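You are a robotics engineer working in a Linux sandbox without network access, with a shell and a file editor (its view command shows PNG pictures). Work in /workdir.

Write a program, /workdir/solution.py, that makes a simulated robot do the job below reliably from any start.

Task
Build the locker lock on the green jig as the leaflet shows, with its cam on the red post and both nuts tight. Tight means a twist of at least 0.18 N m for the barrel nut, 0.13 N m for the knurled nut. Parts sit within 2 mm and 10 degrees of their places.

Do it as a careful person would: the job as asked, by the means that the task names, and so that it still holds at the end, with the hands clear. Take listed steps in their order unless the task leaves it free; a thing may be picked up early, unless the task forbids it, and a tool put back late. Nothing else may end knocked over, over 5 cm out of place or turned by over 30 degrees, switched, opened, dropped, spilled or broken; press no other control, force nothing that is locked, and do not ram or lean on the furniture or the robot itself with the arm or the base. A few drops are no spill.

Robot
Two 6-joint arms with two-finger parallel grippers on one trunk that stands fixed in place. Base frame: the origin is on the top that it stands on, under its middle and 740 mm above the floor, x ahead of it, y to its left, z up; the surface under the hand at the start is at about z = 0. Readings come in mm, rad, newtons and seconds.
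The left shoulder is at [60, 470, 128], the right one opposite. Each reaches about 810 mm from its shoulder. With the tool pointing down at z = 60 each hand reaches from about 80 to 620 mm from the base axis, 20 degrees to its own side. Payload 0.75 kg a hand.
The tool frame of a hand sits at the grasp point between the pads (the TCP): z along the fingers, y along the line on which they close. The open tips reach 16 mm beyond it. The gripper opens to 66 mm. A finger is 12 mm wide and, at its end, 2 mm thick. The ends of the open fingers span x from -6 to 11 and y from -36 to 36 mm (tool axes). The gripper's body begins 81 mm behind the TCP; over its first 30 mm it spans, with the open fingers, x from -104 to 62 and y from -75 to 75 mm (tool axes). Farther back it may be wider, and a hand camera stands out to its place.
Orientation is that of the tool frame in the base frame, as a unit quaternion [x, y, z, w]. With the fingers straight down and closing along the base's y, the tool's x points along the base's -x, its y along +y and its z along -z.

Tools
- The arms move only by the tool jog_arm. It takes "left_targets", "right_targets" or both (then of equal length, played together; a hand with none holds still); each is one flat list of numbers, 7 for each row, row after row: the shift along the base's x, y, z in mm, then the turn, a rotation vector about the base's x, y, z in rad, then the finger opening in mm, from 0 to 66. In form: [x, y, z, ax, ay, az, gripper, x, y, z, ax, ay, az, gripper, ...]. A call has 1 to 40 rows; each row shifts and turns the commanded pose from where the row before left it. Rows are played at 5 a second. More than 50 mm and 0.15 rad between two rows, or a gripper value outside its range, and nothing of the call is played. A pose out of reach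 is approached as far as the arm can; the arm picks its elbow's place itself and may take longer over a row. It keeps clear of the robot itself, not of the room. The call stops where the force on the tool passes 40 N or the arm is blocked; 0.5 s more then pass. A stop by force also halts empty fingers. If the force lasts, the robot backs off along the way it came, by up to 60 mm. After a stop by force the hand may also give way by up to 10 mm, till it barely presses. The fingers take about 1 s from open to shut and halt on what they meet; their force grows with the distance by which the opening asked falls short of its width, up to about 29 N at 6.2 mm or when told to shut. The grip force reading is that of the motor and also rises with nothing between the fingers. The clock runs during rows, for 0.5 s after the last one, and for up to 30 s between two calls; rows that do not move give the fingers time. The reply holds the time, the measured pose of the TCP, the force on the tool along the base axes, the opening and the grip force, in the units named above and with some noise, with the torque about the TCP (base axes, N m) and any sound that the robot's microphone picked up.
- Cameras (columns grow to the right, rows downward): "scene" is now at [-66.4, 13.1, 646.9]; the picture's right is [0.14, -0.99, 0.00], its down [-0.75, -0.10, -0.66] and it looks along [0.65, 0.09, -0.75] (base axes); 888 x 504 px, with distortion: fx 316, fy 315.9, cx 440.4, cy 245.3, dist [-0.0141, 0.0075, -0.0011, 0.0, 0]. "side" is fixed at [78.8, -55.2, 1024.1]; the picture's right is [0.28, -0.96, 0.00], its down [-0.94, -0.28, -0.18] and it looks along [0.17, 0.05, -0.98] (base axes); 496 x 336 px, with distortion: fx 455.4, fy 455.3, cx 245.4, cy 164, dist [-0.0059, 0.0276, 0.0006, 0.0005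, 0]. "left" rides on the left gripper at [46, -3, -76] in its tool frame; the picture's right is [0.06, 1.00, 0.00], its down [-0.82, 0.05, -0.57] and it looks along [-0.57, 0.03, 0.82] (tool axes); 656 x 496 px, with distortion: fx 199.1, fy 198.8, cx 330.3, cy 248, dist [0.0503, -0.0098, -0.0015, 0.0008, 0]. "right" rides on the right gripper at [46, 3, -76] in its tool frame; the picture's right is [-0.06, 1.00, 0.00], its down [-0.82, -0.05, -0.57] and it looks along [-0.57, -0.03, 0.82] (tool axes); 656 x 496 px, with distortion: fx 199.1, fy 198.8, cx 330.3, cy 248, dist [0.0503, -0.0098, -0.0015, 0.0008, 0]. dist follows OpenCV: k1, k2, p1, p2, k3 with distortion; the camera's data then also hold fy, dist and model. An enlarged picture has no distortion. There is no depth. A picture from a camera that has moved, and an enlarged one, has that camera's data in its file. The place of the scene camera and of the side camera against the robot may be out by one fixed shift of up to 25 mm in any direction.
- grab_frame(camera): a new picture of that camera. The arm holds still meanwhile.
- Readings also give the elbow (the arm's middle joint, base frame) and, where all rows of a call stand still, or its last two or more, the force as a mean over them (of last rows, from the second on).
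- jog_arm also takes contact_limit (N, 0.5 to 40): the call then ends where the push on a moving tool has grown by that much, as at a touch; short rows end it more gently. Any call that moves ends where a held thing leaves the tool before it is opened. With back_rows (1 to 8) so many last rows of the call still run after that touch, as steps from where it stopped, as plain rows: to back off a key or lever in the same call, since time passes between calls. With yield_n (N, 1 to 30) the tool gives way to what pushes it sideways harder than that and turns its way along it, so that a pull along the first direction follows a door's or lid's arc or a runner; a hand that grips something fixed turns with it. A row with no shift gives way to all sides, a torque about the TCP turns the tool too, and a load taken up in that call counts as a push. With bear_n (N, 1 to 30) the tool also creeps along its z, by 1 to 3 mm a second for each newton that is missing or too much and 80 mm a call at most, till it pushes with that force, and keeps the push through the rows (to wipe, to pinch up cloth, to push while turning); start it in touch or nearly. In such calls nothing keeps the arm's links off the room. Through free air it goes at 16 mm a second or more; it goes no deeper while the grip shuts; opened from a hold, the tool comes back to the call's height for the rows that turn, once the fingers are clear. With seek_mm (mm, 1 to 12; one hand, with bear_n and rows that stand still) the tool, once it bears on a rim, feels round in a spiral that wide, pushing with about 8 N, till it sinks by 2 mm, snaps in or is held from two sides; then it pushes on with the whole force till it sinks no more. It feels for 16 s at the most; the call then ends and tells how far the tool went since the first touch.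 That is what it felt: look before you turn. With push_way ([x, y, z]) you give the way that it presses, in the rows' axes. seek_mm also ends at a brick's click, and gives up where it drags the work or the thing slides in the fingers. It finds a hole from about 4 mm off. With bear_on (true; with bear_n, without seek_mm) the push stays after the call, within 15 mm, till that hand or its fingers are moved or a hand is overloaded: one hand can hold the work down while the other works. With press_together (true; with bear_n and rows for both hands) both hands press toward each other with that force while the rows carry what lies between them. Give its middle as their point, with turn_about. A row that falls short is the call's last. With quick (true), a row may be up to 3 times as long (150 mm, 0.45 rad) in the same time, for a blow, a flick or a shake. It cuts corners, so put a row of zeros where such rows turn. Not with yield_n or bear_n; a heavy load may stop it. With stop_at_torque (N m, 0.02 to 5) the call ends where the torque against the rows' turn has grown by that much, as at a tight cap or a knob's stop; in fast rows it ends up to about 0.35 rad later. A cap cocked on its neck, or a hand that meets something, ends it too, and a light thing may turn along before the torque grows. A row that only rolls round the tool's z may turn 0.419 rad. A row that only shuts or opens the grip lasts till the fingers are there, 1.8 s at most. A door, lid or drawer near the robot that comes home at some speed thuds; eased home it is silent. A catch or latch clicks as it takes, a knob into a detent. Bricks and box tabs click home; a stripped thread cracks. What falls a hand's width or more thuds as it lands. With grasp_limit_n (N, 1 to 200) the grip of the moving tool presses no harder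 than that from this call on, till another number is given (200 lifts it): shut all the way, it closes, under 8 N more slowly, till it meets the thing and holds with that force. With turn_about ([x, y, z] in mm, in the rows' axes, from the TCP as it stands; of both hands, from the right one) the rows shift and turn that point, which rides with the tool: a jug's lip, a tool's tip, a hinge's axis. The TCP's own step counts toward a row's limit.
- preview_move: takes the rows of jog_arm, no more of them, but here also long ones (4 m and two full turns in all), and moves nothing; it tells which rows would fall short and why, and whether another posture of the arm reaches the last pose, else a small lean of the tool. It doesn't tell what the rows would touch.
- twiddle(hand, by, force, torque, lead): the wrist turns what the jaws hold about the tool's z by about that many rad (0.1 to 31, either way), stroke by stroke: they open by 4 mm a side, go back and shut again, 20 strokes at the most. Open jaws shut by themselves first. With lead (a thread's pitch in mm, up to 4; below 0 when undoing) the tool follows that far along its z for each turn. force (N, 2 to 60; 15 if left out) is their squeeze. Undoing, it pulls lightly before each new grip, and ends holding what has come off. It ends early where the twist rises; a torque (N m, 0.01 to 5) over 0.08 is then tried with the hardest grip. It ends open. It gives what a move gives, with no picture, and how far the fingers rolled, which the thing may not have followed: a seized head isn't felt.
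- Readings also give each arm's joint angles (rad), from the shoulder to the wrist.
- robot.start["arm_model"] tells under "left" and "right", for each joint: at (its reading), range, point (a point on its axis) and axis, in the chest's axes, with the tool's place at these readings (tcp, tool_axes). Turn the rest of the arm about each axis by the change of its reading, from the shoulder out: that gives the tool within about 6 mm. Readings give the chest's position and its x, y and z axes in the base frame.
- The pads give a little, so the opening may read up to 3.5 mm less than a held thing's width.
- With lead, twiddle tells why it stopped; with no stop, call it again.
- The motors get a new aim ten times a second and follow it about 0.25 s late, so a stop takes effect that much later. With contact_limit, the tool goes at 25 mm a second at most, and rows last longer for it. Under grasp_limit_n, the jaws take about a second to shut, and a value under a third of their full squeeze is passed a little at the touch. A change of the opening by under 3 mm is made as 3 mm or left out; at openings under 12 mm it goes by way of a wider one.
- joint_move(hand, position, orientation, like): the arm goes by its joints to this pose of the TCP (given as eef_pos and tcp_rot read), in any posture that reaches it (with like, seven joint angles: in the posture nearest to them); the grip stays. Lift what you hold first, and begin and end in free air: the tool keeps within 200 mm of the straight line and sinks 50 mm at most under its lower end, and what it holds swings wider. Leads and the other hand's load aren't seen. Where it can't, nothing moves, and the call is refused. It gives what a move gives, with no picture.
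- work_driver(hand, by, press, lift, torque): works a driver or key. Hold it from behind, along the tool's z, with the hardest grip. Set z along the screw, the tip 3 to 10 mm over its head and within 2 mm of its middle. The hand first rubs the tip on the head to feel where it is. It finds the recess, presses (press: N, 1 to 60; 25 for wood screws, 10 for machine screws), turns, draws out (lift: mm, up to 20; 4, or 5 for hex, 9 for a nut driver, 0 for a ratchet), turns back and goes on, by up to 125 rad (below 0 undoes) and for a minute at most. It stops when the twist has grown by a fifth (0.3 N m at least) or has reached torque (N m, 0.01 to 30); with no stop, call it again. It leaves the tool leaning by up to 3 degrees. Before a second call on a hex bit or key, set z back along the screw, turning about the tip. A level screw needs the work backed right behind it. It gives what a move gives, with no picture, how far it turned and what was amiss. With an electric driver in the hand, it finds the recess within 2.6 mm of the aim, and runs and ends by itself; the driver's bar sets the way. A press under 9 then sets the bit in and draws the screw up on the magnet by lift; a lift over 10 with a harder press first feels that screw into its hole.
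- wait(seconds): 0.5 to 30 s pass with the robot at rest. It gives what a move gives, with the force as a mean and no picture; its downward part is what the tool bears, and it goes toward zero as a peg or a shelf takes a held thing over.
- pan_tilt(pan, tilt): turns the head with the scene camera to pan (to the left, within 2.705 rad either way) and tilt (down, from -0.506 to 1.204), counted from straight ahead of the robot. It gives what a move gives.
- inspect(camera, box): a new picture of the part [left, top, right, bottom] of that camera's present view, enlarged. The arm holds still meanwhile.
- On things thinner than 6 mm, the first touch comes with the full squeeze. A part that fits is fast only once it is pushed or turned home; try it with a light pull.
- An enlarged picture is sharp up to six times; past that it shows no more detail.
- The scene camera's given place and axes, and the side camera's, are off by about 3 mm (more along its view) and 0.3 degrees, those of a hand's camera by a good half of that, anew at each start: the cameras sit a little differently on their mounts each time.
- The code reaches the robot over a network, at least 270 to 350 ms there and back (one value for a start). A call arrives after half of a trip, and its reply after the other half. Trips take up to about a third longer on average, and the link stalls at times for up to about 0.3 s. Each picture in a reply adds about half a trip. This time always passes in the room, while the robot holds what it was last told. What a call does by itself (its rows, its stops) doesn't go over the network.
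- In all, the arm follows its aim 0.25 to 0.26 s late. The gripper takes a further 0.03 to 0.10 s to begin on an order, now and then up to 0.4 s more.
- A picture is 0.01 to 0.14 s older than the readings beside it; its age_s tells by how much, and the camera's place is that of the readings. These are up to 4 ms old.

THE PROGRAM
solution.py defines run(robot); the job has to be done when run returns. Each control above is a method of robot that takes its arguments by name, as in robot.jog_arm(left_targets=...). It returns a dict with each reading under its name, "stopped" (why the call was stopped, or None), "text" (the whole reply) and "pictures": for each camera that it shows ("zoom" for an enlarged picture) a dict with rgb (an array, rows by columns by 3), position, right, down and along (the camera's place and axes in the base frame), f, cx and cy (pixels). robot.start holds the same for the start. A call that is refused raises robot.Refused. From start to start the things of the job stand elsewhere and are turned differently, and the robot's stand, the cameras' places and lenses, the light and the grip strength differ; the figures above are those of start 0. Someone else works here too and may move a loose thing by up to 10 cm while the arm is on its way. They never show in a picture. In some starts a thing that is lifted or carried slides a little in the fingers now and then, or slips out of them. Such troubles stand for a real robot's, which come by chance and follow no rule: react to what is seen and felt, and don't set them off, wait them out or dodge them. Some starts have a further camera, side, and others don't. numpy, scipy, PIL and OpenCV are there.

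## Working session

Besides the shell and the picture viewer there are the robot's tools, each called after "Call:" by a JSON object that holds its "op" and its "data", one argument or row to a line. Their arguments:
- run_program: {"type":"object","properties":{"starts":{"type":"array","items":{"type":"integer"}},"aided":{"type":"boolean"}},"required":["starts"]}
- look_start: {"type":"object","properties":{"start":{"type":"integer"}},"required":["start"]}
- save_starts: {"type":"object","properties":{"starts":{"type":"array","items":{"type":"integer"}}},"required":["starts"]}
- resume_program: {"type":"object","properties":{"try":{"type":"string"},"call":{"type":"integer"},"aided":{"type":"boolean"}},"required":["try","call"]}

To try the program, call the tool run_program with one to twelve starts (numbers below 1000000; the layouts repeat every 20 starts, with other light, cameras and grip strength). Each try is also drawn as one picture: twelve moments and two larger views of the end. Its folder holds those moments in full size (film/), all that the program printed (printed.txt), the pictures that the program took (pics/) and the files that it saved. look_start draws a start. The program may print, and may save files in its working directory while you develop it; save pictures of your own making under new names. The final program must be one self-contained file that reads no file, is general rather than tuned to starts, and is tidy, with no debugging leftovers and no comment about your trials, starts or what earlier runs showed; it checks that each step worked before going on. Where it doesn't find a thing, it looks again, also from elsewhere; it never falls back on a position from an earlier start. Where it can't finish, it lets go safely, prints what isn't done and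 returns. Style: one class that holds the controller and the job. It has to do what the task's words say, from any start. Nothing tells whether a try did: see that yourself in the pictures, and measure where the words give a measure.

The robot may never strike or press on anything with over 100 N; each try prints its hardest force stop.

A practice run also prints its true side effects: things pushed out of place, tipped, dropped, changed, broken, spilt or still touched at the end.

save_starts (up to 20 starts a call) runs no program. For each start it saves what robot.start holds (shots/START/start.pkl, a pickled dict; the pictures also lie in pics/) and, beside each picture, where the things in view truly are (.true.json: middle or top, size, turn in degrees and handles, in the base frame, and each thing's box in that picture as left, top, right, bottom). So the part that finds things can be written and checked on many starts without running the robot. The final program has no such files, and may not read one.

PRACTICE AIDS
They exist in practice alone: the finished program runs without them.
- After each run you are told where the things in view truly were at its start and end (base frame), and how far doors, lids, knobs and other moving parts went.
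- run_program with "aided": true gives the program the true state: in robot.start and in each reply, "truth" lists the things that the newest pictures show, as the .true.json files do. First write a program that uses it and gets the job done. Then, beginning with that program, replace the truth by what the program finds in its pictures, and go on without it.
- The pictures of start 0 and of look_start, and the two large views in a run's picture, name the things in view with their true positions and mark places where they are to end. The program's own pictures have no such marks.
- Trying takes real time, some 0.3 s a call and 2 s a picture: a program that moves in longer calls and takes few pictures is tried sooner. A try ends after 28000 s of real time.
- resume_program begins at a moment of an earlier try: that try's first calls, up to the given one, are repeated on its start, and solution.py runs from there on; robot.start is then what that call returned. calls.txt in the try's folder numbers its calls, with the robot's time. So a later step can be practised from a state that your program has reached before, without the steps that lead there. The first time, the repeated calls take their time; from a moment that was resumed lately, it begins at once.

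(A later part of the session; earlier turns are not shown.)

```bash
cd /workdir && cat src/f_plan.py
```

```text
    # ------------------------------------------------------------ keeping clear

    def loose(self):
        return [(part.model, self.lying[part.name]) for part in PARTS if part.name in self.lying]

    def obstacles(self):
        return (self.room + self.stand + self.leaflets + self.boards + self.stands + [(JIG, np.eye(4))]
                + self.fitted + self.loose())

    def shoulder(self, arm):
        return apply(arm.base, arm.chain.points[SHOULDER])

    def crowding(self, arm, postures, points, room=5.0):
        """How near the arm comes to things in these postures: a cost, and the least distance to spare.

        The points, in the tool frame, stand for the fingers and what they hold, and should have that much room.
        """
        shoulder, tips, links, own = self.shoulder(arm), [], [], []
        for joints in postures:
            tool = self.tool(arm, joints)
            hand, wrist = apply(tool, HAND_POINTS), apply(tool, (0, 0, -200))
            out = unit((wrist - shoulder) * (1, 1, 0))
            upper = np.sin(joints[SHOULDER]) * out + np.cos(joints[SHOULDER]) * UP
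            elbow = shoulder + 300 * upper - 20 * out
            corners = elbow + np.outer((-50, 50), np.cross(UP, out))
            tips.append(apply(tool, points))
            links.append(np.vstack([hand, corners, np.linspace(wrist, elbow, 8)[:6]]))
            own.append(norm(hand - shoulder - np.outer(((hand - shoulder) @ upper).clip(0, 300), upper)) - 50)
        things = self.obstacles()
        tips = distance(things, np.array(tips))
        links = np.hstack([distance(things, np.array(links)) - np.r_[[6] * (len(HAND_POINTS) + 2), [45] * 6], own])
        costs = (np.maximum(room - tips, 0) ** 2).sum(1) / room ** 2 + np.maximum(15 - links.min(1), 0) ** 2 / 40
        return costs.max(), min(tips.min(), links.min())

    def via(self, arm, joints, height, radii):
        """A posture near this one with the tool straight down, at least that high, and between the radii."""
        shoulder, place = self.shoulder(arm) * (1, 1, 0), self.tool(arm, joints)[:3, 3]
        out = place * (1, 1, 0) - shoulder
        place = shoulder + unit(out) * np.clip(norm(out), *radii) + max(place[2], height) * UP
        result = self.solve(arm, pose(place, (0, 0, np.arctan2(out[1], out[0]))) @ DOWN)
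        return None if result is None else np.r_[result[:ROLL], joints[ROLL]]

    def travel(self, arm, target):
        """Takes the tool to the target on the lowest clear way: straight, or on an arc about the waist."""
        goal, points = self.solve(arm, target), finger_points(max(arm.opening, arm.width))
        if arm.part:
            points = np.vstack([points, apply(arm.grip, arm.part.points)])
        ways = []
        for height, radii in ((0, None), (65, (230, 560)), (110, (280, 550)), (110, (280, 330)), (170, (280, 520)),
                              (170, (280, 330))):
            vias = [self.via(arm, joints, height, radii) for joints in (arm.joints, goal)] if radii else []
            if all(via is not None for via in vias):
                path = self.route(arm, [*(np.linspace(*vias, 5) if vias else ()), goal], 30)
                ways.append((*self.crowding(arm, path, points, 12.0), path))
                if ways[-1][0] <= self.crowding(arm, [arm.joints, goal], points, 12.0)[0] + 0.05:
                    break
        cost, spare, path = min(ways, key=lambda way: way[0])
        dbg('  travel', arm.hand, len(ways), cost, spare)  #D
        if spare < min(self.crowding(arm, [arm.joints], points)[1], 0) - 3:
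            raise RuntimeError(f"the {arm.hand} arm has no clear way")
        self.follow(arm, path)

    def park(self, *arms):
        for arm in arms:
            if not arm.parked:
                self.travel(arm, arm.base @ pose((345, 470 * arm.side, 175)) @ DOWN)
                arm.parked = True

    def make_way(self, arm):
        self.park(*(other for other in self.arms if other is not arm))

    # ------------------------------------------------------------ seeing

    def view(self, arm, points):
        """An enlarged picture of the points, from the arm's hand camera or, with no arm, the scene camera."""
        camera = arm.hand if arm else "scene"
        whole = self.cameras[camera]
        whole.frame = self.tool(arm) @ arm.mount if arm else self.scene_base @ self.head
        pixels = np.clip(project(whole, points), 0, whole.size)
        half = whole.size / 2 * max((np.ptp(pixels, axis=0) / whole.size).max(), 1 / 4 if arm else 1 / 6)
        middle = np.clip((pixels.min(0) + pixels.max(0)) / 2, half, whole.size - half)
        box = np.r_[middle - half, middle + half].round(2).tolist()
        view = make_view(self.robot.inspect(camera=camera, box=box)["pictures"]["zoom"])
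        view.frame = whole.frame
        return view

    def overview(self, arm, low, high):
        """A top view of the table between two corners, made of four enlarged pictures."""
        xs, ys = np.linspace(low, high, 3).T
        return top_view([self.view(arm, [(x, y, 0) for x in xs[i:i + 2] for y in ys[j:j + 2]])
                         for i in (1, 0) for j in (0, 1)], low, high)

    def screens(self, arm):
        """What may stand between a camera and the thing that it looks for."""
        things = [(JIG, np.eye(4))] + self.fitted + self.loose()
        if arm:
            things += [(FINGERS[side], self.tool(arm) @ pose((0, side * arm.width / 2, 0))) for side in (-1, 1)]
        return things

    def turn_head(self, pan, tilt):
        self.read(self.robot.pan_tilt(pan=pan, tilt=tilt))
        self.head = make_view(self.robot.grab_frame(camera="scene")["pictures"]["scene"]).frame

    def find_jig(self):
        """Finds the jig by its red post, and makes its frame the one that counts."""
        for pan, tilt in ((0, 1.1), (0.45, 1.0), (-0.45, 1.0)):
            self.turn_head(pan, tilt)
            top = self.overview(None, (0, -400), (600, 400))
            red = likeness(tints(top.image, top.table), (1.0, 0.0)) * top.seen
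            for pixel, _ in peaks(cv2.GaussianBlur(red, (0, 0), 5), 12, 25):
                post = on_level(top, pixel, 35)
                guesses = [pose(post) @ spin(turn * DEG) @ pose((-48, 0, -35)) for turn in range(0, 360, 6)]
                found = search(self.view(None, around(post, 110)), JIG, guesses, 25, (20, 20, 20, 1e-4, 1e-4, 0.1),
                               shrink=4)
                dbg('jig', show(found.pose), found.score)  #D
                if found.score > 0.45:
                    self.scene_base = inv(found.pose)
                    for arm in self.arms:
                        arm.base = rise(found.pose[2, 3]) @ self.scene_base
                    return
        raise RuntimeError("the jig is nowhere to be seen")

    def furnish(self):
        """Places the robot's stand and the bounds of the bench: its top, its sides, and the stock at its back."""
        left, right = (self.shoulder(arm) * (1, 1, 0) for arm in self.arms)
        base = pose((left + right) / 2, (0, 0, np.arctan2(right[0] - left[0], left[1] - right[1]))) @ pose((-60, 0, 0))
        self.stand = [(model, base @ frame) for model, frame in STAND]
        self.room = [(BLOCK, np.eye(4)), (BLOCK, pose((1295, 0, 135))),
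                     (BLOCK, pose((0, max(left[1] + 125, 605), 0), (np.pi / 2, 0, 0))),
                     (BLOCK, pose((0, min(right[1] - 175, -655), 0), (-np.pi / 2, 0, 0)))]

    def find_leaflet(self):
        view = self.view(None, [(x, y, z) for x, z in ((90, 0), (330, 270)) for y in (-340, 340)])
        guesses = [pose((x, y, 0), (0, 0, turn * DEG)) @ LEAFLET_LEAN
                   for x in (130, 170, 210) for y in (-80, 0, 80) for turn in range(-18, 19, 3)]
        found = search(view, LEAFLET, guesses, 60, (20, 20, 10, 0.01, 0.02, 0.05), shrink=3, tries=10)
        self.leaflets = [(LEAFLET, found.pose)] if found.score > 0.45 else []
        dbg('leaflet', found.score, show(found.pose))  #D

    def find_boards(self, top):
        self.boards = []
        wood = likeness(tints(top.image, top.table), (0.19, -0.12)) * open_ground(top, self.leaflets + self.stand, [])
        for pixel, height in peaks(cv2.GaussianBlur(wood.astype(np.float32), (0, 0), 30), 3, 130):
            middle = on_level(top, pixel, 10) * (1, 1, 0)
            found = search(top, BOARD, [pose(middle, (0, 0, turn * DEG)) for turn in range(0, 180, 3)], 60,
                           (9, 9, 0.1, 1e-4, 1e-4, 0.1))
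            dbg('board', height, found.score, show(found.pose))  #D
            if found.score > 0.45:
                self.boards.append((BOARD, found.pose))

    def sight_jig(self, arm):
        view, fingers = self.view(arm, around((5, 0, 10), 95)), self.screens(arm)[1:]
        spread = (15, 15, 15, 0.1, 0.1, 0.1)
        found = search(view, JIG, [spin(turn * DEG) for turn in range(-12, 13, 4)], 45, spread, fingers, shrink=4)
        found = fit(view, JIG, found.pose, spread, fingers, (12, 6, 3, 2))
        dbg('sight', arm.hand, show(found.pose), found.score)  #D
        if found.score > 0.42:
            arm.sightings.append((arm.joints, inv(view.frame) @ found.pose))
            arm.table = np.median(tints(view.image[::6, ::6], 0), (0, 1))
            self.adjust(arm)

    def adjust(self, arm):
        """Finds the joints' offsets, the camera's mount and the arm's base from its sightings of the jig."""
        doubts = np.array([1e-5, 0.004, 0.004, 0.05, 0.05, 0.05, 2.5, 2.5, 2.5, 0.002, 0.002, 0.002])

        def misfit(values):
            arm.offsets, arm.mount = values[:6], moved(arm.given_mount, values[6:12])
            arm.base = pose((*values[12:14], 0), (0, 0, values[14]))
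            errors = [gap(np.eye(4), self.tool(arm, joints) @ arm.mount @ seen) for joints, seen in arm.sightings]
            return np.r_[(errors / np.repeat([0.2, 0.003], 3)).ravel(), values[:12] / doubts]

        misfit(least_squares(misfit, np.r_[np.zeros(12), arm.base[:2, 3], yaw_of(arm.base)], method="lm").x)

    def calibrate(self, arm):
        """Looks at the jig from several postures to learn where the hand truly is."""
        self.make_way(arm)
        side = arm.side
        stations = [((0, 70 * side, 125), 0, 0), ((0, 0, 110), 0.35, 0), ((0, 0, 90), 0, 0),
                    ((0, 0, 85), 0, -1.4 * side), ((0, 0, 90), 0, -2.6 * side)]
        for count, (place, lean, turn) in enumerate(stations * 2, 1):
            self.travel(arm, pose(place, (0, lean, 0)) @ spin(turn) @ DOWN)
            self.sight_jig(arm)
            if len(arm.sightings) >= (5 if count < 10 else 3):
                dbg('calibrated', arm.hand, arm.offsets * 1000, d6(gap(arm.given_mount, arm.mount)), show(arm.base))  #D
                return
        raise RuntimeError(f"the {arm.hand} hand's camera does not see the jig")

    def support(self, view, point):
        """Where the line of sight through the point meets the table or what stands on it."""
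        spots = on_level(view, project(view, point), np.arange(60.5, -1, -1)[:, None])
        things = self.room[:1] + self.boards + self.stands + [(JIG, np.eye(4))] + self.fitted
        return spots[np.argmax(distance(things, spots) < 0)] + UP / 2

    def settle(self, view, part, place):
        """The place, moved along the line of sight till the part rests on something."""
        foot = apply(place, part.middle)
        foot[2] = apply(place, part.points)[:, 2].min()
        height = self.support(view, foot)[2]
        height += part.stand if abs(height - BOARD.height) < 1 else 0
        return pose(on_level(view, project(view, foot), height) - foot) @ place

    def find_part(self, arm, top, part):
        """Looks closely at the places of the top view that look most like the part."""
        mask = open_ground(top, self.leaflets + self.stand + self.loose(),
                           self.boards + [(JIG, np.eye(4))] + self.fitted)
        fits, highest = [Record(score=0.0)], 0.0
        for pixel, height in peaks(promise_of(top, part.tint, mask), 8, int(1.5 * part.size)):
            highest = max(highest, height)
            if height < 0.012 or (best(fits).score > 0.5 and (height < 0.4 * highest or len(fits) > 3)):
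                break
            guess = self.settle(top, part, pose(on_level(top, pixel, 10) - part.middle))
            view = self.view(arm, around(apply(guess, part.middle), 2 * part.size + 10))
            found = recognise(view, part, guess, part.size + 4, self.screens(arm) + self.boards, unsure=1.5)
            like = tint_match(view, part, found.pose, top.table)
            place = self.settle(view, part, found.pose)
            misses = sum(norm((apply(place, part.middle) - spot)[:2]) < 12 for spot in self.mistaken)
            fits.append(Record(pose=place, score=found.score * (0.5 + 0.5 * like) * 0.7 ** misses))
            dbg('  cand', part.name, f'{height:.3f}', found.score, like, off(self, part, fits[-1].pose))  #D
        if best(fits).score > 0.36:
            self.lying[part.name] = best(fits).pose
        dbg('found', part.name, best(fits).score, off(self, part, best(fits).pose) if part.name in self.lying else 'NOTHING')  #D

    def find_parts(self, arm, top):
        """Looks for the loose parts that are not known, those of a plain colour last."""
        for part in sorted(PARTS[len(self.fitted):], key=lambda part: (norm(part.tint) < 0.3, -part.width)):
            if part.name not in self.lying:
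                self.find_part(arm, top, part)
        snap('top', top, self.loose() + self.boards + self.leaflets + self.stand)  #D

    def survey(self):
        """Finds all loose things anew with the scene camera."""
        self.park(*self.arms)
        self.lying = {}
        self.find_leaflet()
        top = self.overview(None, (-330, -520), (300, 500))
        self.find_boards(top)
        self.find_parts(None, top)

    def locate(self, part):
        """Makes sure that the part's place is known. What the scene camera misses, the hands look for."""
        if part.name not in self.lying:
            self.survey()
        for arm in self.arms:
            for swing, radius in ((0.5, 300), (1.1, 440), (1.5, 290)):
                if part.name in self.lying:
                    return
                self.make_way(arm)
                middle = (self.shoulder(arm) + radius * heading(-arm.side * swing))[:2]
                arm.opening = 66.0
                self.travel(arm, pose((*middle, 200), (0, 0, -arm.side * swing)) @ DOWN)
                self.find_parts(arm, self.overview(arm, middle - 260, middle + 260))
        if part.name not in self.lying:
            raise RuntimeError(f"the {part.name} is nowhere to be seen")
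```

```bash
cd /workdir && cat src/g_job.py
```

```text
    # ------------------------------------------------------------ picking

    def look_for(self, arm, part, place):
        """The part's pose as the hand camera sees it near the place. Things close by are placed anew as well."""
        middle = apply(place, part.middle)
        view = self.view(arm, around(middle, part.size + 24))
        found = recognise(view, part, place, 18, self.screens(arm) + self.boards, heights=(-8, 0, 8))
        points = apply(found.pose, part.points)
        dbg('look', part.name, found.score, 'like', tint_match(view, part, found.pose, arm.table), 'rest', distance(self.obstacles(), points).min(), show(found.pose), d6(gap(place, found.pose))[:3], off(self, part, found.pose)); snap('look', view, [(part.model, found.pose)], self.screens(arm))  #D
        if (found.score * (0.7 + 0.3 * tint_match(view, part, found.pose, arm.table)) < 0.4
                or not -4 < distance(self.obstacles(), points).min() < 14):
            self.mistaken.append(middle)
            raise RuntimeError(f"the {part.name} is not where it was")
        for other in PARTS:
            known = self.lying.get(other.name)
            if known is not None and distance([(other.model, known)], points).min() < 20:
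                del self.lying[other.name]
                near = recognise(view, other, known, 6, self.screens(arm) + [(part.model, found.pose)], unsure=2.0)
                same = near.score > 0.5 and norm(apply(near.pose, other.middle) - apply(known, other.middle)) < 6
                self.lying[other.name] = near.pose if same else known
        return found.pose

    def look_again(self, arm, part, place, radius, spread):
        """The best fit of the part close to the place, in a new picture of the hand camera."""
        view = self.view(arm, around(apply(place, part.middle), part.size + radius + 3))
        found = search(view, part.model, [place], radius, spread, self.screens(arm))
        snap('again', view, [(part.model, found.pose)], self.screens(arm))  #D
        if found.score < 0.55:
            found = best([found, recognise(view, part, place, radius + 3, self.screens(arm), (-4, 0, 4), 3.0)])
        dbg('again', part.name, found.score, show(found.pose), d6(gap(place, found.pose)))  #D
        return found

    def grasps(self, part, place):
        """The ways to grip the part, each with a cost that grows as it serves less well for fitting it."""
        rounds = np.arctan2(place[2, 1], place[2, 0]) * (tilt_of(place) > 0.06) + np.arange(24) * 15 * DEG
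        turns = [(0, turn) for turn in (rounds if part.jaws is None else np.multiply(part.jaws, DEG))]
        if part.model is BARREL:
            turns += [(6, turn) for turn in rounds if abs(np.sin(turn)) > 0.7]
        for cost, turn in turns:
            for pitch in (0, 15, 28, 40, 50, 58, 65, 72, 85, 100, 120, 140, 160):
                for sign in {np.sign(pitch), -np.sign(pitch)}:
                    grip = make_grip(part, turn, sign * pitch * DEG)
                    lean = tilt_of(place @ inv(grip) @ DOWN) / DEG
                    if lean < 52:
                        yield cost + pitch / 4 + 8 * (pitch > 72) + (lean / 30) ** 2, grip

    def plan_grasp(self, part, place, arms, hovering=False):
        """The arm, the grip and the opening with which the part is best taken."""
        plan = Record(cost=np.inf)
        for cost, grip in sorted(self.grasps(part, place), key=lambda grasp: grasp[0]):
            target = rise(2.4) @ place @ inv(grip)
            for arm in arms:
                radius = norm((apply(target, (0, 0, -200)) - self.shoulder(arm))[:2])
                known = cost + max(radius - 500, 220 - radius, 0) / 25 + 0.5 * arm.parked + sum(
                    6 for other, tried in self.tried if other is arm and norm(gap(tried, target) * TURN_WEIGHT) < 20)
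                if known > plan.cost:
                    continue
                postures = [self.solve(arm, target @ rise(-back)) for back in (0, HOVER)]
                if any(joints is None for joints in postures):
                    continue
                known += 0.4 * abs(postures[0][ROLL] - hovering * arm.joints[ROLL]) * (1 + 3 * hovering)
                for extra, narrow in ((14, 0), (9, 1.5), (6, 4)):
                    points = finger_points(part.width, part.width + extra)
                    crowding, spare = self.crowding(arm, np.linspace(*postures, 3), points)
                    total = known + narrow + crowding + 10 * max(-spare, 0)
                    if spare > -2 and total < plan.cost:
                        plan = Record(cost=total, arm=arm, grip=grip, opening=part.width + extra)
                    if crowding < 1.5:
                        break
        if plan.cost == np.inf:
            raise RuntimeError(f"there is no room to grip the {part.name}")
        dbg('plan', part.name, plan.arm.hand, plan.cost, 'open', plan.opening, 'pitch', tilt_of(plan.grip @ DOWN) / DEG, 'tool', show(place @ inv(plan.grip) @ DOWN))  #D
        return plan

    def way_out(self, part, place):
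        """The shift to the side that frees the part from under its neighbours."""
        shifts = [np.zeros(3), *around((0, 0, 0), 5), *around((0, 0, 0), 10)]
        ways = np.array([[shift / 2 + UP] + [shift + up * UP for up in range(1, 16, 2)] for shift in shifts])
        points = apply(place, part.model.points[::3]) + ways[:, :, None]
        if distance(self.loose(), points[0]).min() > 0.7:
            return shifts[0]
        rubs = np.maximum(1 - distance(self.obstacles(), points), 0).sum((1, 2))
        return shifts[np.argmin(rubs + 0.05 * norm(shifts))]

    def pick(self, part):
        """Picks the part up and returns the arm that holds it."""
        place = self.lying.pop(part.name)
        plan = self.plan_grasp(part, place, self.arms)
        arm = plan.arm
        for _ in range(3):
            self.lying[part.name] = place
            self.make_way(arm)
            arm.opening = min(plan.opening + 12, 66)
            self.travel(arm, place @ inv(plan.grip) @ rise(-HOVER))
            place = self.look_for(arm, part, self.lying.pop(part.name))
            plan = self.plan_grasp(part, place, [arm], hovering=True)
            if norm(gap(self.tool(arm), place @ inv(plan.grip) @ rise(-HOVER)) * TURN_WEIGHT) < 25:
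                break
        self.tried.append((arm, place @ inv(plan.grip)))
        arm.opening = plan.opening
        self.glide(arm, *(place @ inv(plan.grip) @ rise(-back) for back in (HOVER - 3, 11)), pace=10)
        lean = 0.05 if tilt_of(place) > 0.06 else 0.003
        found = self.look_again(arm, part, place, 3, (2, 2, 1.5, lean, lean, 0.05))
        if found.score < 0.4 or norm(gap(place, found.pose)[:3]) > 5:
            raise RuntimeError(f"the {part.name} has moved")
        place = found.pose @ spin(self.idle_turn(part, inv(found.pose) @ place))
        self.steer(arm, rise(4) @ place @ inv(plan.grip), slack=1.0)
        self.sink(arm, place @ inv(plan.grip))
        self.set_jaws(arm, 0, grasp_limit_n=200)
        dbg('width', arm.width, d6(gap(plan.grip, inv(self.tool(arm)) @ place)))  #D
        if abs(arm.width + 1 - part.width) > 3.5:
            raise RuntimeError(f"the jaws missed the {part.name}")
        arm.part, arm.grip = part, inv(self.tool(arm)) @ place
        arm.grip[1, 3] = plan.grip[1, 3]
        aside = pose(self.way_out(part, place) + UP) @ self.tool(arm)
        dbg('aside', (aside - self.tool(arm))[:3, 3])  #D
        self.glide(arm, aside, rise(HOVER - 5) @ aside, pace=8)
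        if part.stand and abs(place[2, 3] - BOARD.height - part.stand) < 2:
            self.stands.append((part.model, rise(-part.model.height - 1) @ place))
        self.check_grip(arm)
        return arm

    def idle_turn(self, part, frame):
        """The turn about the part's axis that is nearest to the frame's and leaves the part looking the same."""
        return yaw_of(frame) - (wrap(yaw_of(frame), part.period) if part.period else 0)

    def held(self, arm):
        return self.tool(arm) @ arm.grip

    def check_grip(self, arm):
        """Finds how the part now lies in the fingers."""
        part, place = arm.part, self.held(arm)
        if arm.width < 2:
            raise RuntimeError(f"the {part.name} slipped out")
        found = self.look_again(arm, part, place, 5, (2, 2, 1.5, 0.08, 0.08, 0.08))
        if found.score < 0.35:
            raise RuntimeError(f"the {part.name} cannot be made out in the fingers")
        arm.grip = inv(self.tool(arm)) @ found.pose @ spin(self.idle_turn(part, inv(found.pose) @ place))

    def release(self, arm):
        """Lets go, draws back a little, and returns where the part was."""
        place, arm.part = self.held(arm), None
        self.set_jaws(arm, arm.width + 12)
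        self.glide(arm, self.tool(arm) @ rise(-10), pace=5)
        return place

    def resting_poses(self, arm):
        """Tool poses, with their costs, that put the held part down on a free place: upright, or else on its side."""
        part, shoulder, things = arm.part, self.shoulder(arm), self.obstacles()[1:]
        spots = lattice((-200, 200), (-420, 420), (5, 5))[::2]
        radii = norm((spots - shoulder)[:, :2])
        costs = (np.maximum(75 - distance(things, spots), 0) / 4 + np.maximum(np.abs(radii - 310) - 40, 0) / 20
                 + np.maximum(shoulder[0] - 60 - spots[:, 0], 0) / 10 + norm(spots - self.held(arm)[:3, 3]) / 150)
        upright = np.arctan2(-arm.grip[0, 2], -arm.grip[2, 2])
        tilts = [(tilt / 2, tilt) for tilt in (0, 7, 14, 21)] + [(25 + abs(tilt - 100) / 5, tilt) for tilt in (100, 115)]
        for _ in range(5):
            spot = np.argmin(costs)
            for cost, tilt in tilts:
                lean = np.sign(upright) * tilt * DEG - upright
                for turn in np.arange(12) * 30 * DEG if abs(lean) < 56 * DEG else ():
                    tool = spin(turn) @ DOWN @ pose(turn=(0, lean, 0))
                    lowest = apply(tool, np.vstack([apply(arm.grip, part.points), finger_points(arm.width)]))[:, 2].min()
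                    shift = (spots[spot] - apply(tool @ arm.grip, part.middle)) * (1, 1, 0) - lowest * UP
                    outward = (tool @ arm.grip)[:2, 2] @ (spots[spot] - shoulder)[:2] / radii[spot]
                    yield costs[spot] + cost - 3 * outward * (tilt > 90), pose(shift) @ tool
            costs[norm(spots - spots[spot]) < 60] += 50

    def set_down(self, arm):
        """Puts the held part on the table, where it can be gripped better."""
        part, least, target = arm.part, np.inf, None
        for cost, tool in sorted(self.resting_poses(arm), key=lambda option: option[0]):
            if cost > least:
                break
            postures = [self.solve(arm, frame) for frame in (tool, rise(HOVER) @ tool, tool @ rise(-HOVER))]
            if all(joints is not None for joints in postures):
                crowding, spare = self.crowding(arm, postures, finger_points(arm.width + 12), 2.0)
                cost += crowding + 0.3 * np.abs(postures[0] - arm.joints).sum()
                if spare > -1.5 and cost < least:
                    least, target = cost, tool
        if target is None:
            raise RuntimeError(f"there is no place to put the {part.name} down")
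        dbg('setdown', least, show(target @ DOWN), 'part', show(target @ arm.grip))  #D
        self.travel(arm, rise(HOVER) @ target)
        self.glide(arm, rise(6) @ target, pace=10)
        self.sink(arm, rise(-1) @ target)
        found = self.look_again(arm, part, self.release(arm), 5, (1.5, 1.5, 3, 0.05, 0.05, 0.08))
        self.glide(arm, self.tool(arm) @ rise(10 - HOVER), pace=10)
        if found.score > 0.45:
            self.lying[part.name] = found.pose

    # ------------------------------------------------------------ fitting

    def stroke_range(self, arm, part):
        """The widest range of wrist turns, counted in the sense that tightens, that is free over the lock."""
        joints = self.solve(arm, rise(part.seat + part.pinch[2] + part.reach[2]) @ DOWN)
        if joints is None:
            raise RuntimeError(f"the lock is out of the {arm.hand} arm's reach")
        runs = [[]]
        for turn in np.linspace(-2.8, 2.8, 29):
            if self.crowding(arm, [np.r_[joints[:ROLL], -arm.side * turn]], [(0, 0, -50)])[1] > 3:
                runs[-1].append(turn)
            else:
                runs.append([])
        turns = max(runs, key=len)
        if len(turns) < 10:
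            raise RuntimeError(f"there is no room to turn the {part.name}")
        return turns[0], turns[-1]

    def plan_fit(self, arm):
        """The held part's place in the lock, turned as suits the arm best; None if this grip will not do."""
        part, pitch = arm.part, tilt_of(arm.grip @ DOWN)
        if pitch > 32 * DEG or part.pitch and (pitch > 4 * DEG or norm(arm.grip[:2, 3]) > 1.6):
            return None
        roll = -arm.side * (self.stroke_range(arm, part)[0] + 0.5) if part.pitch else 0
        least, result = np.inf, None
        for turn in np.arange(0, 359 * DEG, part.period or 30 * DEG):
            target = rise(part.seat) @ spin(turn)
            postures = [self.solve(arm, rise(up) @ target @ inv(arm.grip)) for up in (4, ABOVE - part.seat)]
            if all(joints is not None for joints in postures):
                crowding, spare = self.crowding(arm, postures, finger_points(part.width + 6), 2.0)
                cost = crowding + abs(postures[0][ROLL] - roll)
                if spare > -1 and cost < least:
                    least, result = cost, target
        return result

    def sight_lock(self, arm, target):
        """The target, set right by what the hand camera sees of the lock from beside the held part."""
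        part = arm.part
        over = rise(ABOVE - part.seat) @ target @ inv(arm.grip)
        aside = [pose(over[:3, :2] @ (-15, side * (part.width / 2 + 12)) * (1, 1, 0)) @ over for side in (-1, 1)]
        self.travel(arm, min(aside, key=lambda frame: norm(frame[:3, 3] - self.shoulder(arm))))
        screens = self.screens(arm) + [(part.model, self.held(arm))]
        model, place = screens[min(len(self.fitted), 2 if part.model is PLATE else 1)]
        screens = [thing for thing in screens if thing[0] is not model]
        view = self.view(arm, around((0, 0, 48), 25) if self.fitted else around((0, 0, 28), 55))
        found = search(view, model, [place @ spin(turn) for turn in (0, -0.12, 0.12)], 3,
                       (1.5, 1.5, 0.5, 0.003, 0.003, 0.1), screens, tries=6, least=0.1)
        dbg('lock', found.score, show(found.pose)); snap('lock', view, [(model, found.pose)], screens)  #D
        if found.score < 0.35:
            return target
        keyed = part.model is DRIVE or part.model is CAM
        return pose((*found.pose[:2, 3], 0), (0, 0, keyed * wrap(yaw_of(found.pose), np.pi / 2))) @ target

    def wiggle(self, arm, target, radius, twist):
        """Circles the held part about the target's axis while it bears lightly."""
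        rates, used = self.rates(arm, arm.grip), [WAIST, SHOULDER, WRIST, ROLL]
        error = gap(self.held(arm), target)[[0, 1, 2, 5]] * (1, 1, 0, 1)
        aims, before = [], np.zeros(6)
        for angle, share in zip(np.arange(8) * 2 * np.pi / 6, [1] * 7 + [0]):
            change = np.zeros(6)
            sway = share * np.array([radius * np.cos(angle), radius * np.sin(angle), 0, twist * np.sin(2 * angle)])
            change[used] = np.linalg.solve(rates[[0, 1, 2, 5]][:, used], error + sway - (0, 0, 2.5, 0))
            aims.append(self.aim(arm, arm.joints + change, change - before * (np.arange(6) != SHOULDER)))
            before = change
        self.play(arm, aims)
        dbg('  wiggle', radius, d6(gap(target, self.held(arm))), self.robot.last[arm.hand + '_force'][2])  #D

    def insert(self, arm, target):
        """Lowers the held part into the lock, feeling about for its way wherever it catches."""
        part = arm.part
        target = self.sight_lock(arm, target)
        self.glide(arm, rise(ABOVE - 5 - part.seat) @ target @ inv(arm.grip))
        self.check_grip(arm)
        targets = [target]
        if part.model is PLUG:
            # The slot is hidden under the plug and may run either way across its square.
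            targets.append(target @ spin(-arm.side * np.copysign(np.pi / 2, arm.joints[ROLL])))
        for radii in ((0.5, 0.9), (0.7, 1.2, 1.7), (0.9, 1.5, 2.2)):
            for target in targets:
                entry = rise(part.entry - part.seat) @ target
                if self.fitted and self.held(arm)[2, 3] > STUD:
                    self.steer(arm, rise(STUD + 2 - part.seat) @ target, arm.grip, slack=0.7)
                    if part.width > 25 or part.model is BARREL:
                        self.glide(arm, rise(6) @ entry @ inv(arm.grip), pace=4)
                else:
                    lifted = rise(max(part.entry + 4 - self.held(arm)[2, 3], 0)) @ self.tool(arm)
                    self.glide(arm, lifted, rise(4) @ entry @ inv(arm.grip), pace=8)
                    self.check_grip(arm)
                self.sink(arm, rise(3) @ entry, arm.grip)
                self.steer(arm, rise(2) @ entry, arm.grip)
                self.sink(arm, target, arm.grip)
                for radius in radii:
                    if self.held(arm)[2, 3] > part.past:
                        self.wiggle(arm, target, radius, 0.04 * radius * (not part.pitch))
                        self.sink(arm, target, arm.grip)
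                self.check_grip(arm)
                dbg('inserted', part.name, show(self.held(arm)))  #D
                if self.held(arm)[2, 3] < part.past:
                    return
        raise RuntimeError(f"the {part.name} does not go on")

    def turned(self, arm):
        """The wrist's roll, counted in the sense that tightens a nut."""
        return -arm.side * arm.joints[ROLL]

    def grip_nut(self, arm, part, place, first):
        """Rolls the open hand back to the first turn and grips the nut on its thread. Returns the nut's pose."""
        self.roll(arm, first - self.turned(arm))
        place = self.see_in_lock(arm, part, place)
        turn = yaw_of(self.tool(arm) @ DOWN) - (first - self.turned(arm))
        turn += wrap(yaw_of(place) + part.jaws[0] * DEG - turn, part.period) if part.jaws else 0
        target = pose((*place[:2, 3], max(place[2, 3] - 0.5, part.seat + 0.5))) @ inv(make_grip(part, turn))
        self.steer(arm, target, slack=0.7)
        self.set_jaws(arm, 0, grasp_limit_n=14 if part.jaws else 200)
        dbg('gripped', arm.width, d6(gap(target, self.tool(arm))))  #D
        if abs(arm.width + 0.5 - part.width) > 3:
            raise RuntimeError(f"the jaws missed the {part.name} on its thread")
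        return place

    def tighten(self, arm, part, last):
        """Turns the nut on in small steps with the hardest grip. Tells whether it became tight."""
        self.jog(arm, [np.zeros(6)] * 3, grasp_limit_n=200)
        torques = [0.0]
        while self.turned(arm) < last + 0.1 and len(torques) < 20:
            torques.append(self.roll(arm, 0.03)[arm.hand + "_wrist_torque"][2])
            dbg('  tighten', arm.joints[ROLL], torques[-1], 'lag', 1000 * gap(arm.reading, arm.command)[5], 'w', arm.width, show(self.tool(arm) @ DOWN), yaws(self, part))  #D
            if np.mean(torques[-2:]) > part.torque:
                return True
        return False

    def screw(self, arm, part, place):
        """Runs the nut down its thread stroke by stroke and tightens it. Returns where it is then seen."""
        first, last = self.stroke_range(arm, part)
        gripped, arm.part = arm.part is part, None
        for _ in range(int(100 / (last - first - 1))):
            if not gripped:
                place = self.grip_nut(arm, part, place, first + 0.35)
            start, press = self.turned(arm), np.eye(6)[SHOULDER] * 0.002
            self.play(arm, [self.aim(arm, arm.joints + press, press)])
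            free = (place[2, 3] - part.seat - 0.8) / part.pitch * 2 * np.pi
            stopped = self.roll(arm, last - start, 0.4 if free > last - start else 0.14, stop_at_torque=0.08)["stopped"]
            dbg('stroke', free, bool(stopped), arm.joints[ROLL], show(self.tool(arm) @ DOWN), 'w', arm.width, self.robot.last[arm.hand + '_wrist_torque'][2], self.robot.last[arm.hand + '_force'][2], yaws(self, part))  #D
            tight = stopped and self.tighten(arm, part, last)
            turn = self.turned(arm) - start
            place = rise(max(place[2, 3] - part.pitch * turn / (2 * np.pi), part.seat)) @ spin(yaw_of(place) - turn)
            self.set_jaws(arm, part.width + 15)
            gripped = False
            if stopped:
                self.glide(arm, rise(10) @ self.tool(arm), pace=5)
                self.reset_command(arm)
            elif self.tool(arm)[2, 3] < part.seat + 18:
                self.glide(arm, rise(3) @ self.tool(arm))
            if tight:
                return self.see_in_lock(arm, part, place)
        raise RuntimeError(f"the {part.name} does not get tight")

    def see_in_lock(self, arm, part, place):
        """The part's pose near that place in the lock, where it must be level and centred."""
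        found = self.look_again(arm, part, place, 4, (1.5, 1.5, 3, 0.05, 0.05, 0.08))
        if found.score < 0.4 or norm(found.pose[:2, 3]) > 2.5 or tilt_of(found.pose) > 6 * DEG:
            raise RuntimeError(f"the {part.name} is not straight in the lock")
        return found.pose

    def search_lock(self, arm, part):
        """Looks whether the part was left on the lock. Returns its pose if it may stay; else it counts as loose."""
        self.make_way(arm)
        arm.opening = min(part.width + 20, 66)
        self.travel(arm, rise(part.entry + 32) @ DOWN)
        view = self.view(arm, around((0, 0, part.seat), 2 * part.size + 8))
        found = recognise(view, part, rise(part.entry), 12, self.screens(arm),
                          heights=np.arange(part.seat, STUD + 2, 4) - part.entry)
        like = tint_match(view, part, found.pose, arm.table)
        dbg('search lock', part.name, found.score, like, show(found.pose), off(self, part, found.pose)); snap('search', view, [(part.model, found.pose)], self.screens(arm))  #D
        if found.score * (0.7 + 0.3 * like) < 0.42:
            return None
        if (norm(found.pose[:2, 3]) < 2.5 and tilt_of(found.pose) < 6 * DEG
                and -SEATED < found.pose[2, 3] - part.seat < (part.past - part.seat if part.pitch else SEATED)):
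            return found.pose
        self.lying[part.name] = found.pose
        return None

    def bring(self, part):
        """Fetches the part and puts it into the lock. Returns its pose there; a nut is still held."""
        for _ in range(4):
            self.locate(part)
            arm = self.pick(part)
            target = self.plan_fit(arm)
            if target is not None:
                self.fitter = arm
                self.insert(arm, target)
                return self.held(arm) if part.pitch else self.see_in_lock(arm, part, self.release(arm))
            self.set_down(arm)
        raise RuntimeError(f"there is no good grip on the {part.name}")

    def mount(self, part):
        """Gets the part to its seat from wherever it is, and checks that it sits there."""
        place = self.search_lock(self.fitter, part) if self.fitter and part.name not in self.lying else None
        if place is None:
            self.fitter = None
            place = self.bring(part)
        arm = self.fitter
        if part.pitch:
            place = self.screw(arm, part, place)
        dbg('RELEASED', part.name, show(place), off(self, part, place))  #D
        self.glide(arm, rise(ABOVE + 15 - self.tool(arm)[2, 3]) @ self.tool(arm))
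        if abs(place[2, 3] - part.seat) > SEATED:
            raise RuntimeError(f"the {part.name} is not on its seat")
        self.fitted.append((part.model, rise(part.seat) @ spin(yaw_of(place))))

    # ------------------------------------------------------------ the whole job

    def get_ready(self):
        for arm in self.arms:
            self.reset_command(arm)
            goal = self.solve(arm, pose((345, 470 * arm.side, 175)) @ DOWN)
            self.follow(arm, self.route(arm, np.linspace(self.via(arm, arm.joints, 200, (285, 285)), goal, 5), 30))
            arm.parked = True
        self.find_jig()
        self.furnish()
        self.find_leaflet()
        for arm in self.arms:
            self.calibrate(arm)
        self.furnish()

    def recover(self, arm):
        """Brings the arm into free air with empty jaws, putting down what it still holds."""
        if arm.parked:
            return
        if not arm.part or arm.width < 2:
            arm.part = None
            self.set_jaws(arm, max(arm.width + 8, arm.opening))
        self.glide(arm, rise(HOVER) @ self.tool(arm), pace=8)
        self.reset_command(arm)
        if arm.part:
            self.set_down(arm)

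    def add(self, part):
        """Mounts the part, beginning anew from wherever it is when something goes wrong."""
        self.fitter, self.tried, self.mistaken = None, [], []
        for _ in range(5):
            try:
                return self.mount(part)
            except (RuntimeError, self.robot.Refused) as trouble:
                print(f"Trying again: {trouble}.")
                dbg('TROUBLE', trouble)  #D
                for arm in self.arms:
                    self.recover(arm)
        raise RuntimeError(f"the {part.name} could not be fitted")

    def run(self):
        self.get_ready()
        for part in PARTS:
            dump(self, part.name.replace(' ', '_'))  #D
            self.add(part)
        self.park(*self.arms)


def run(robot):
    LockBuilder(robot).run()
```

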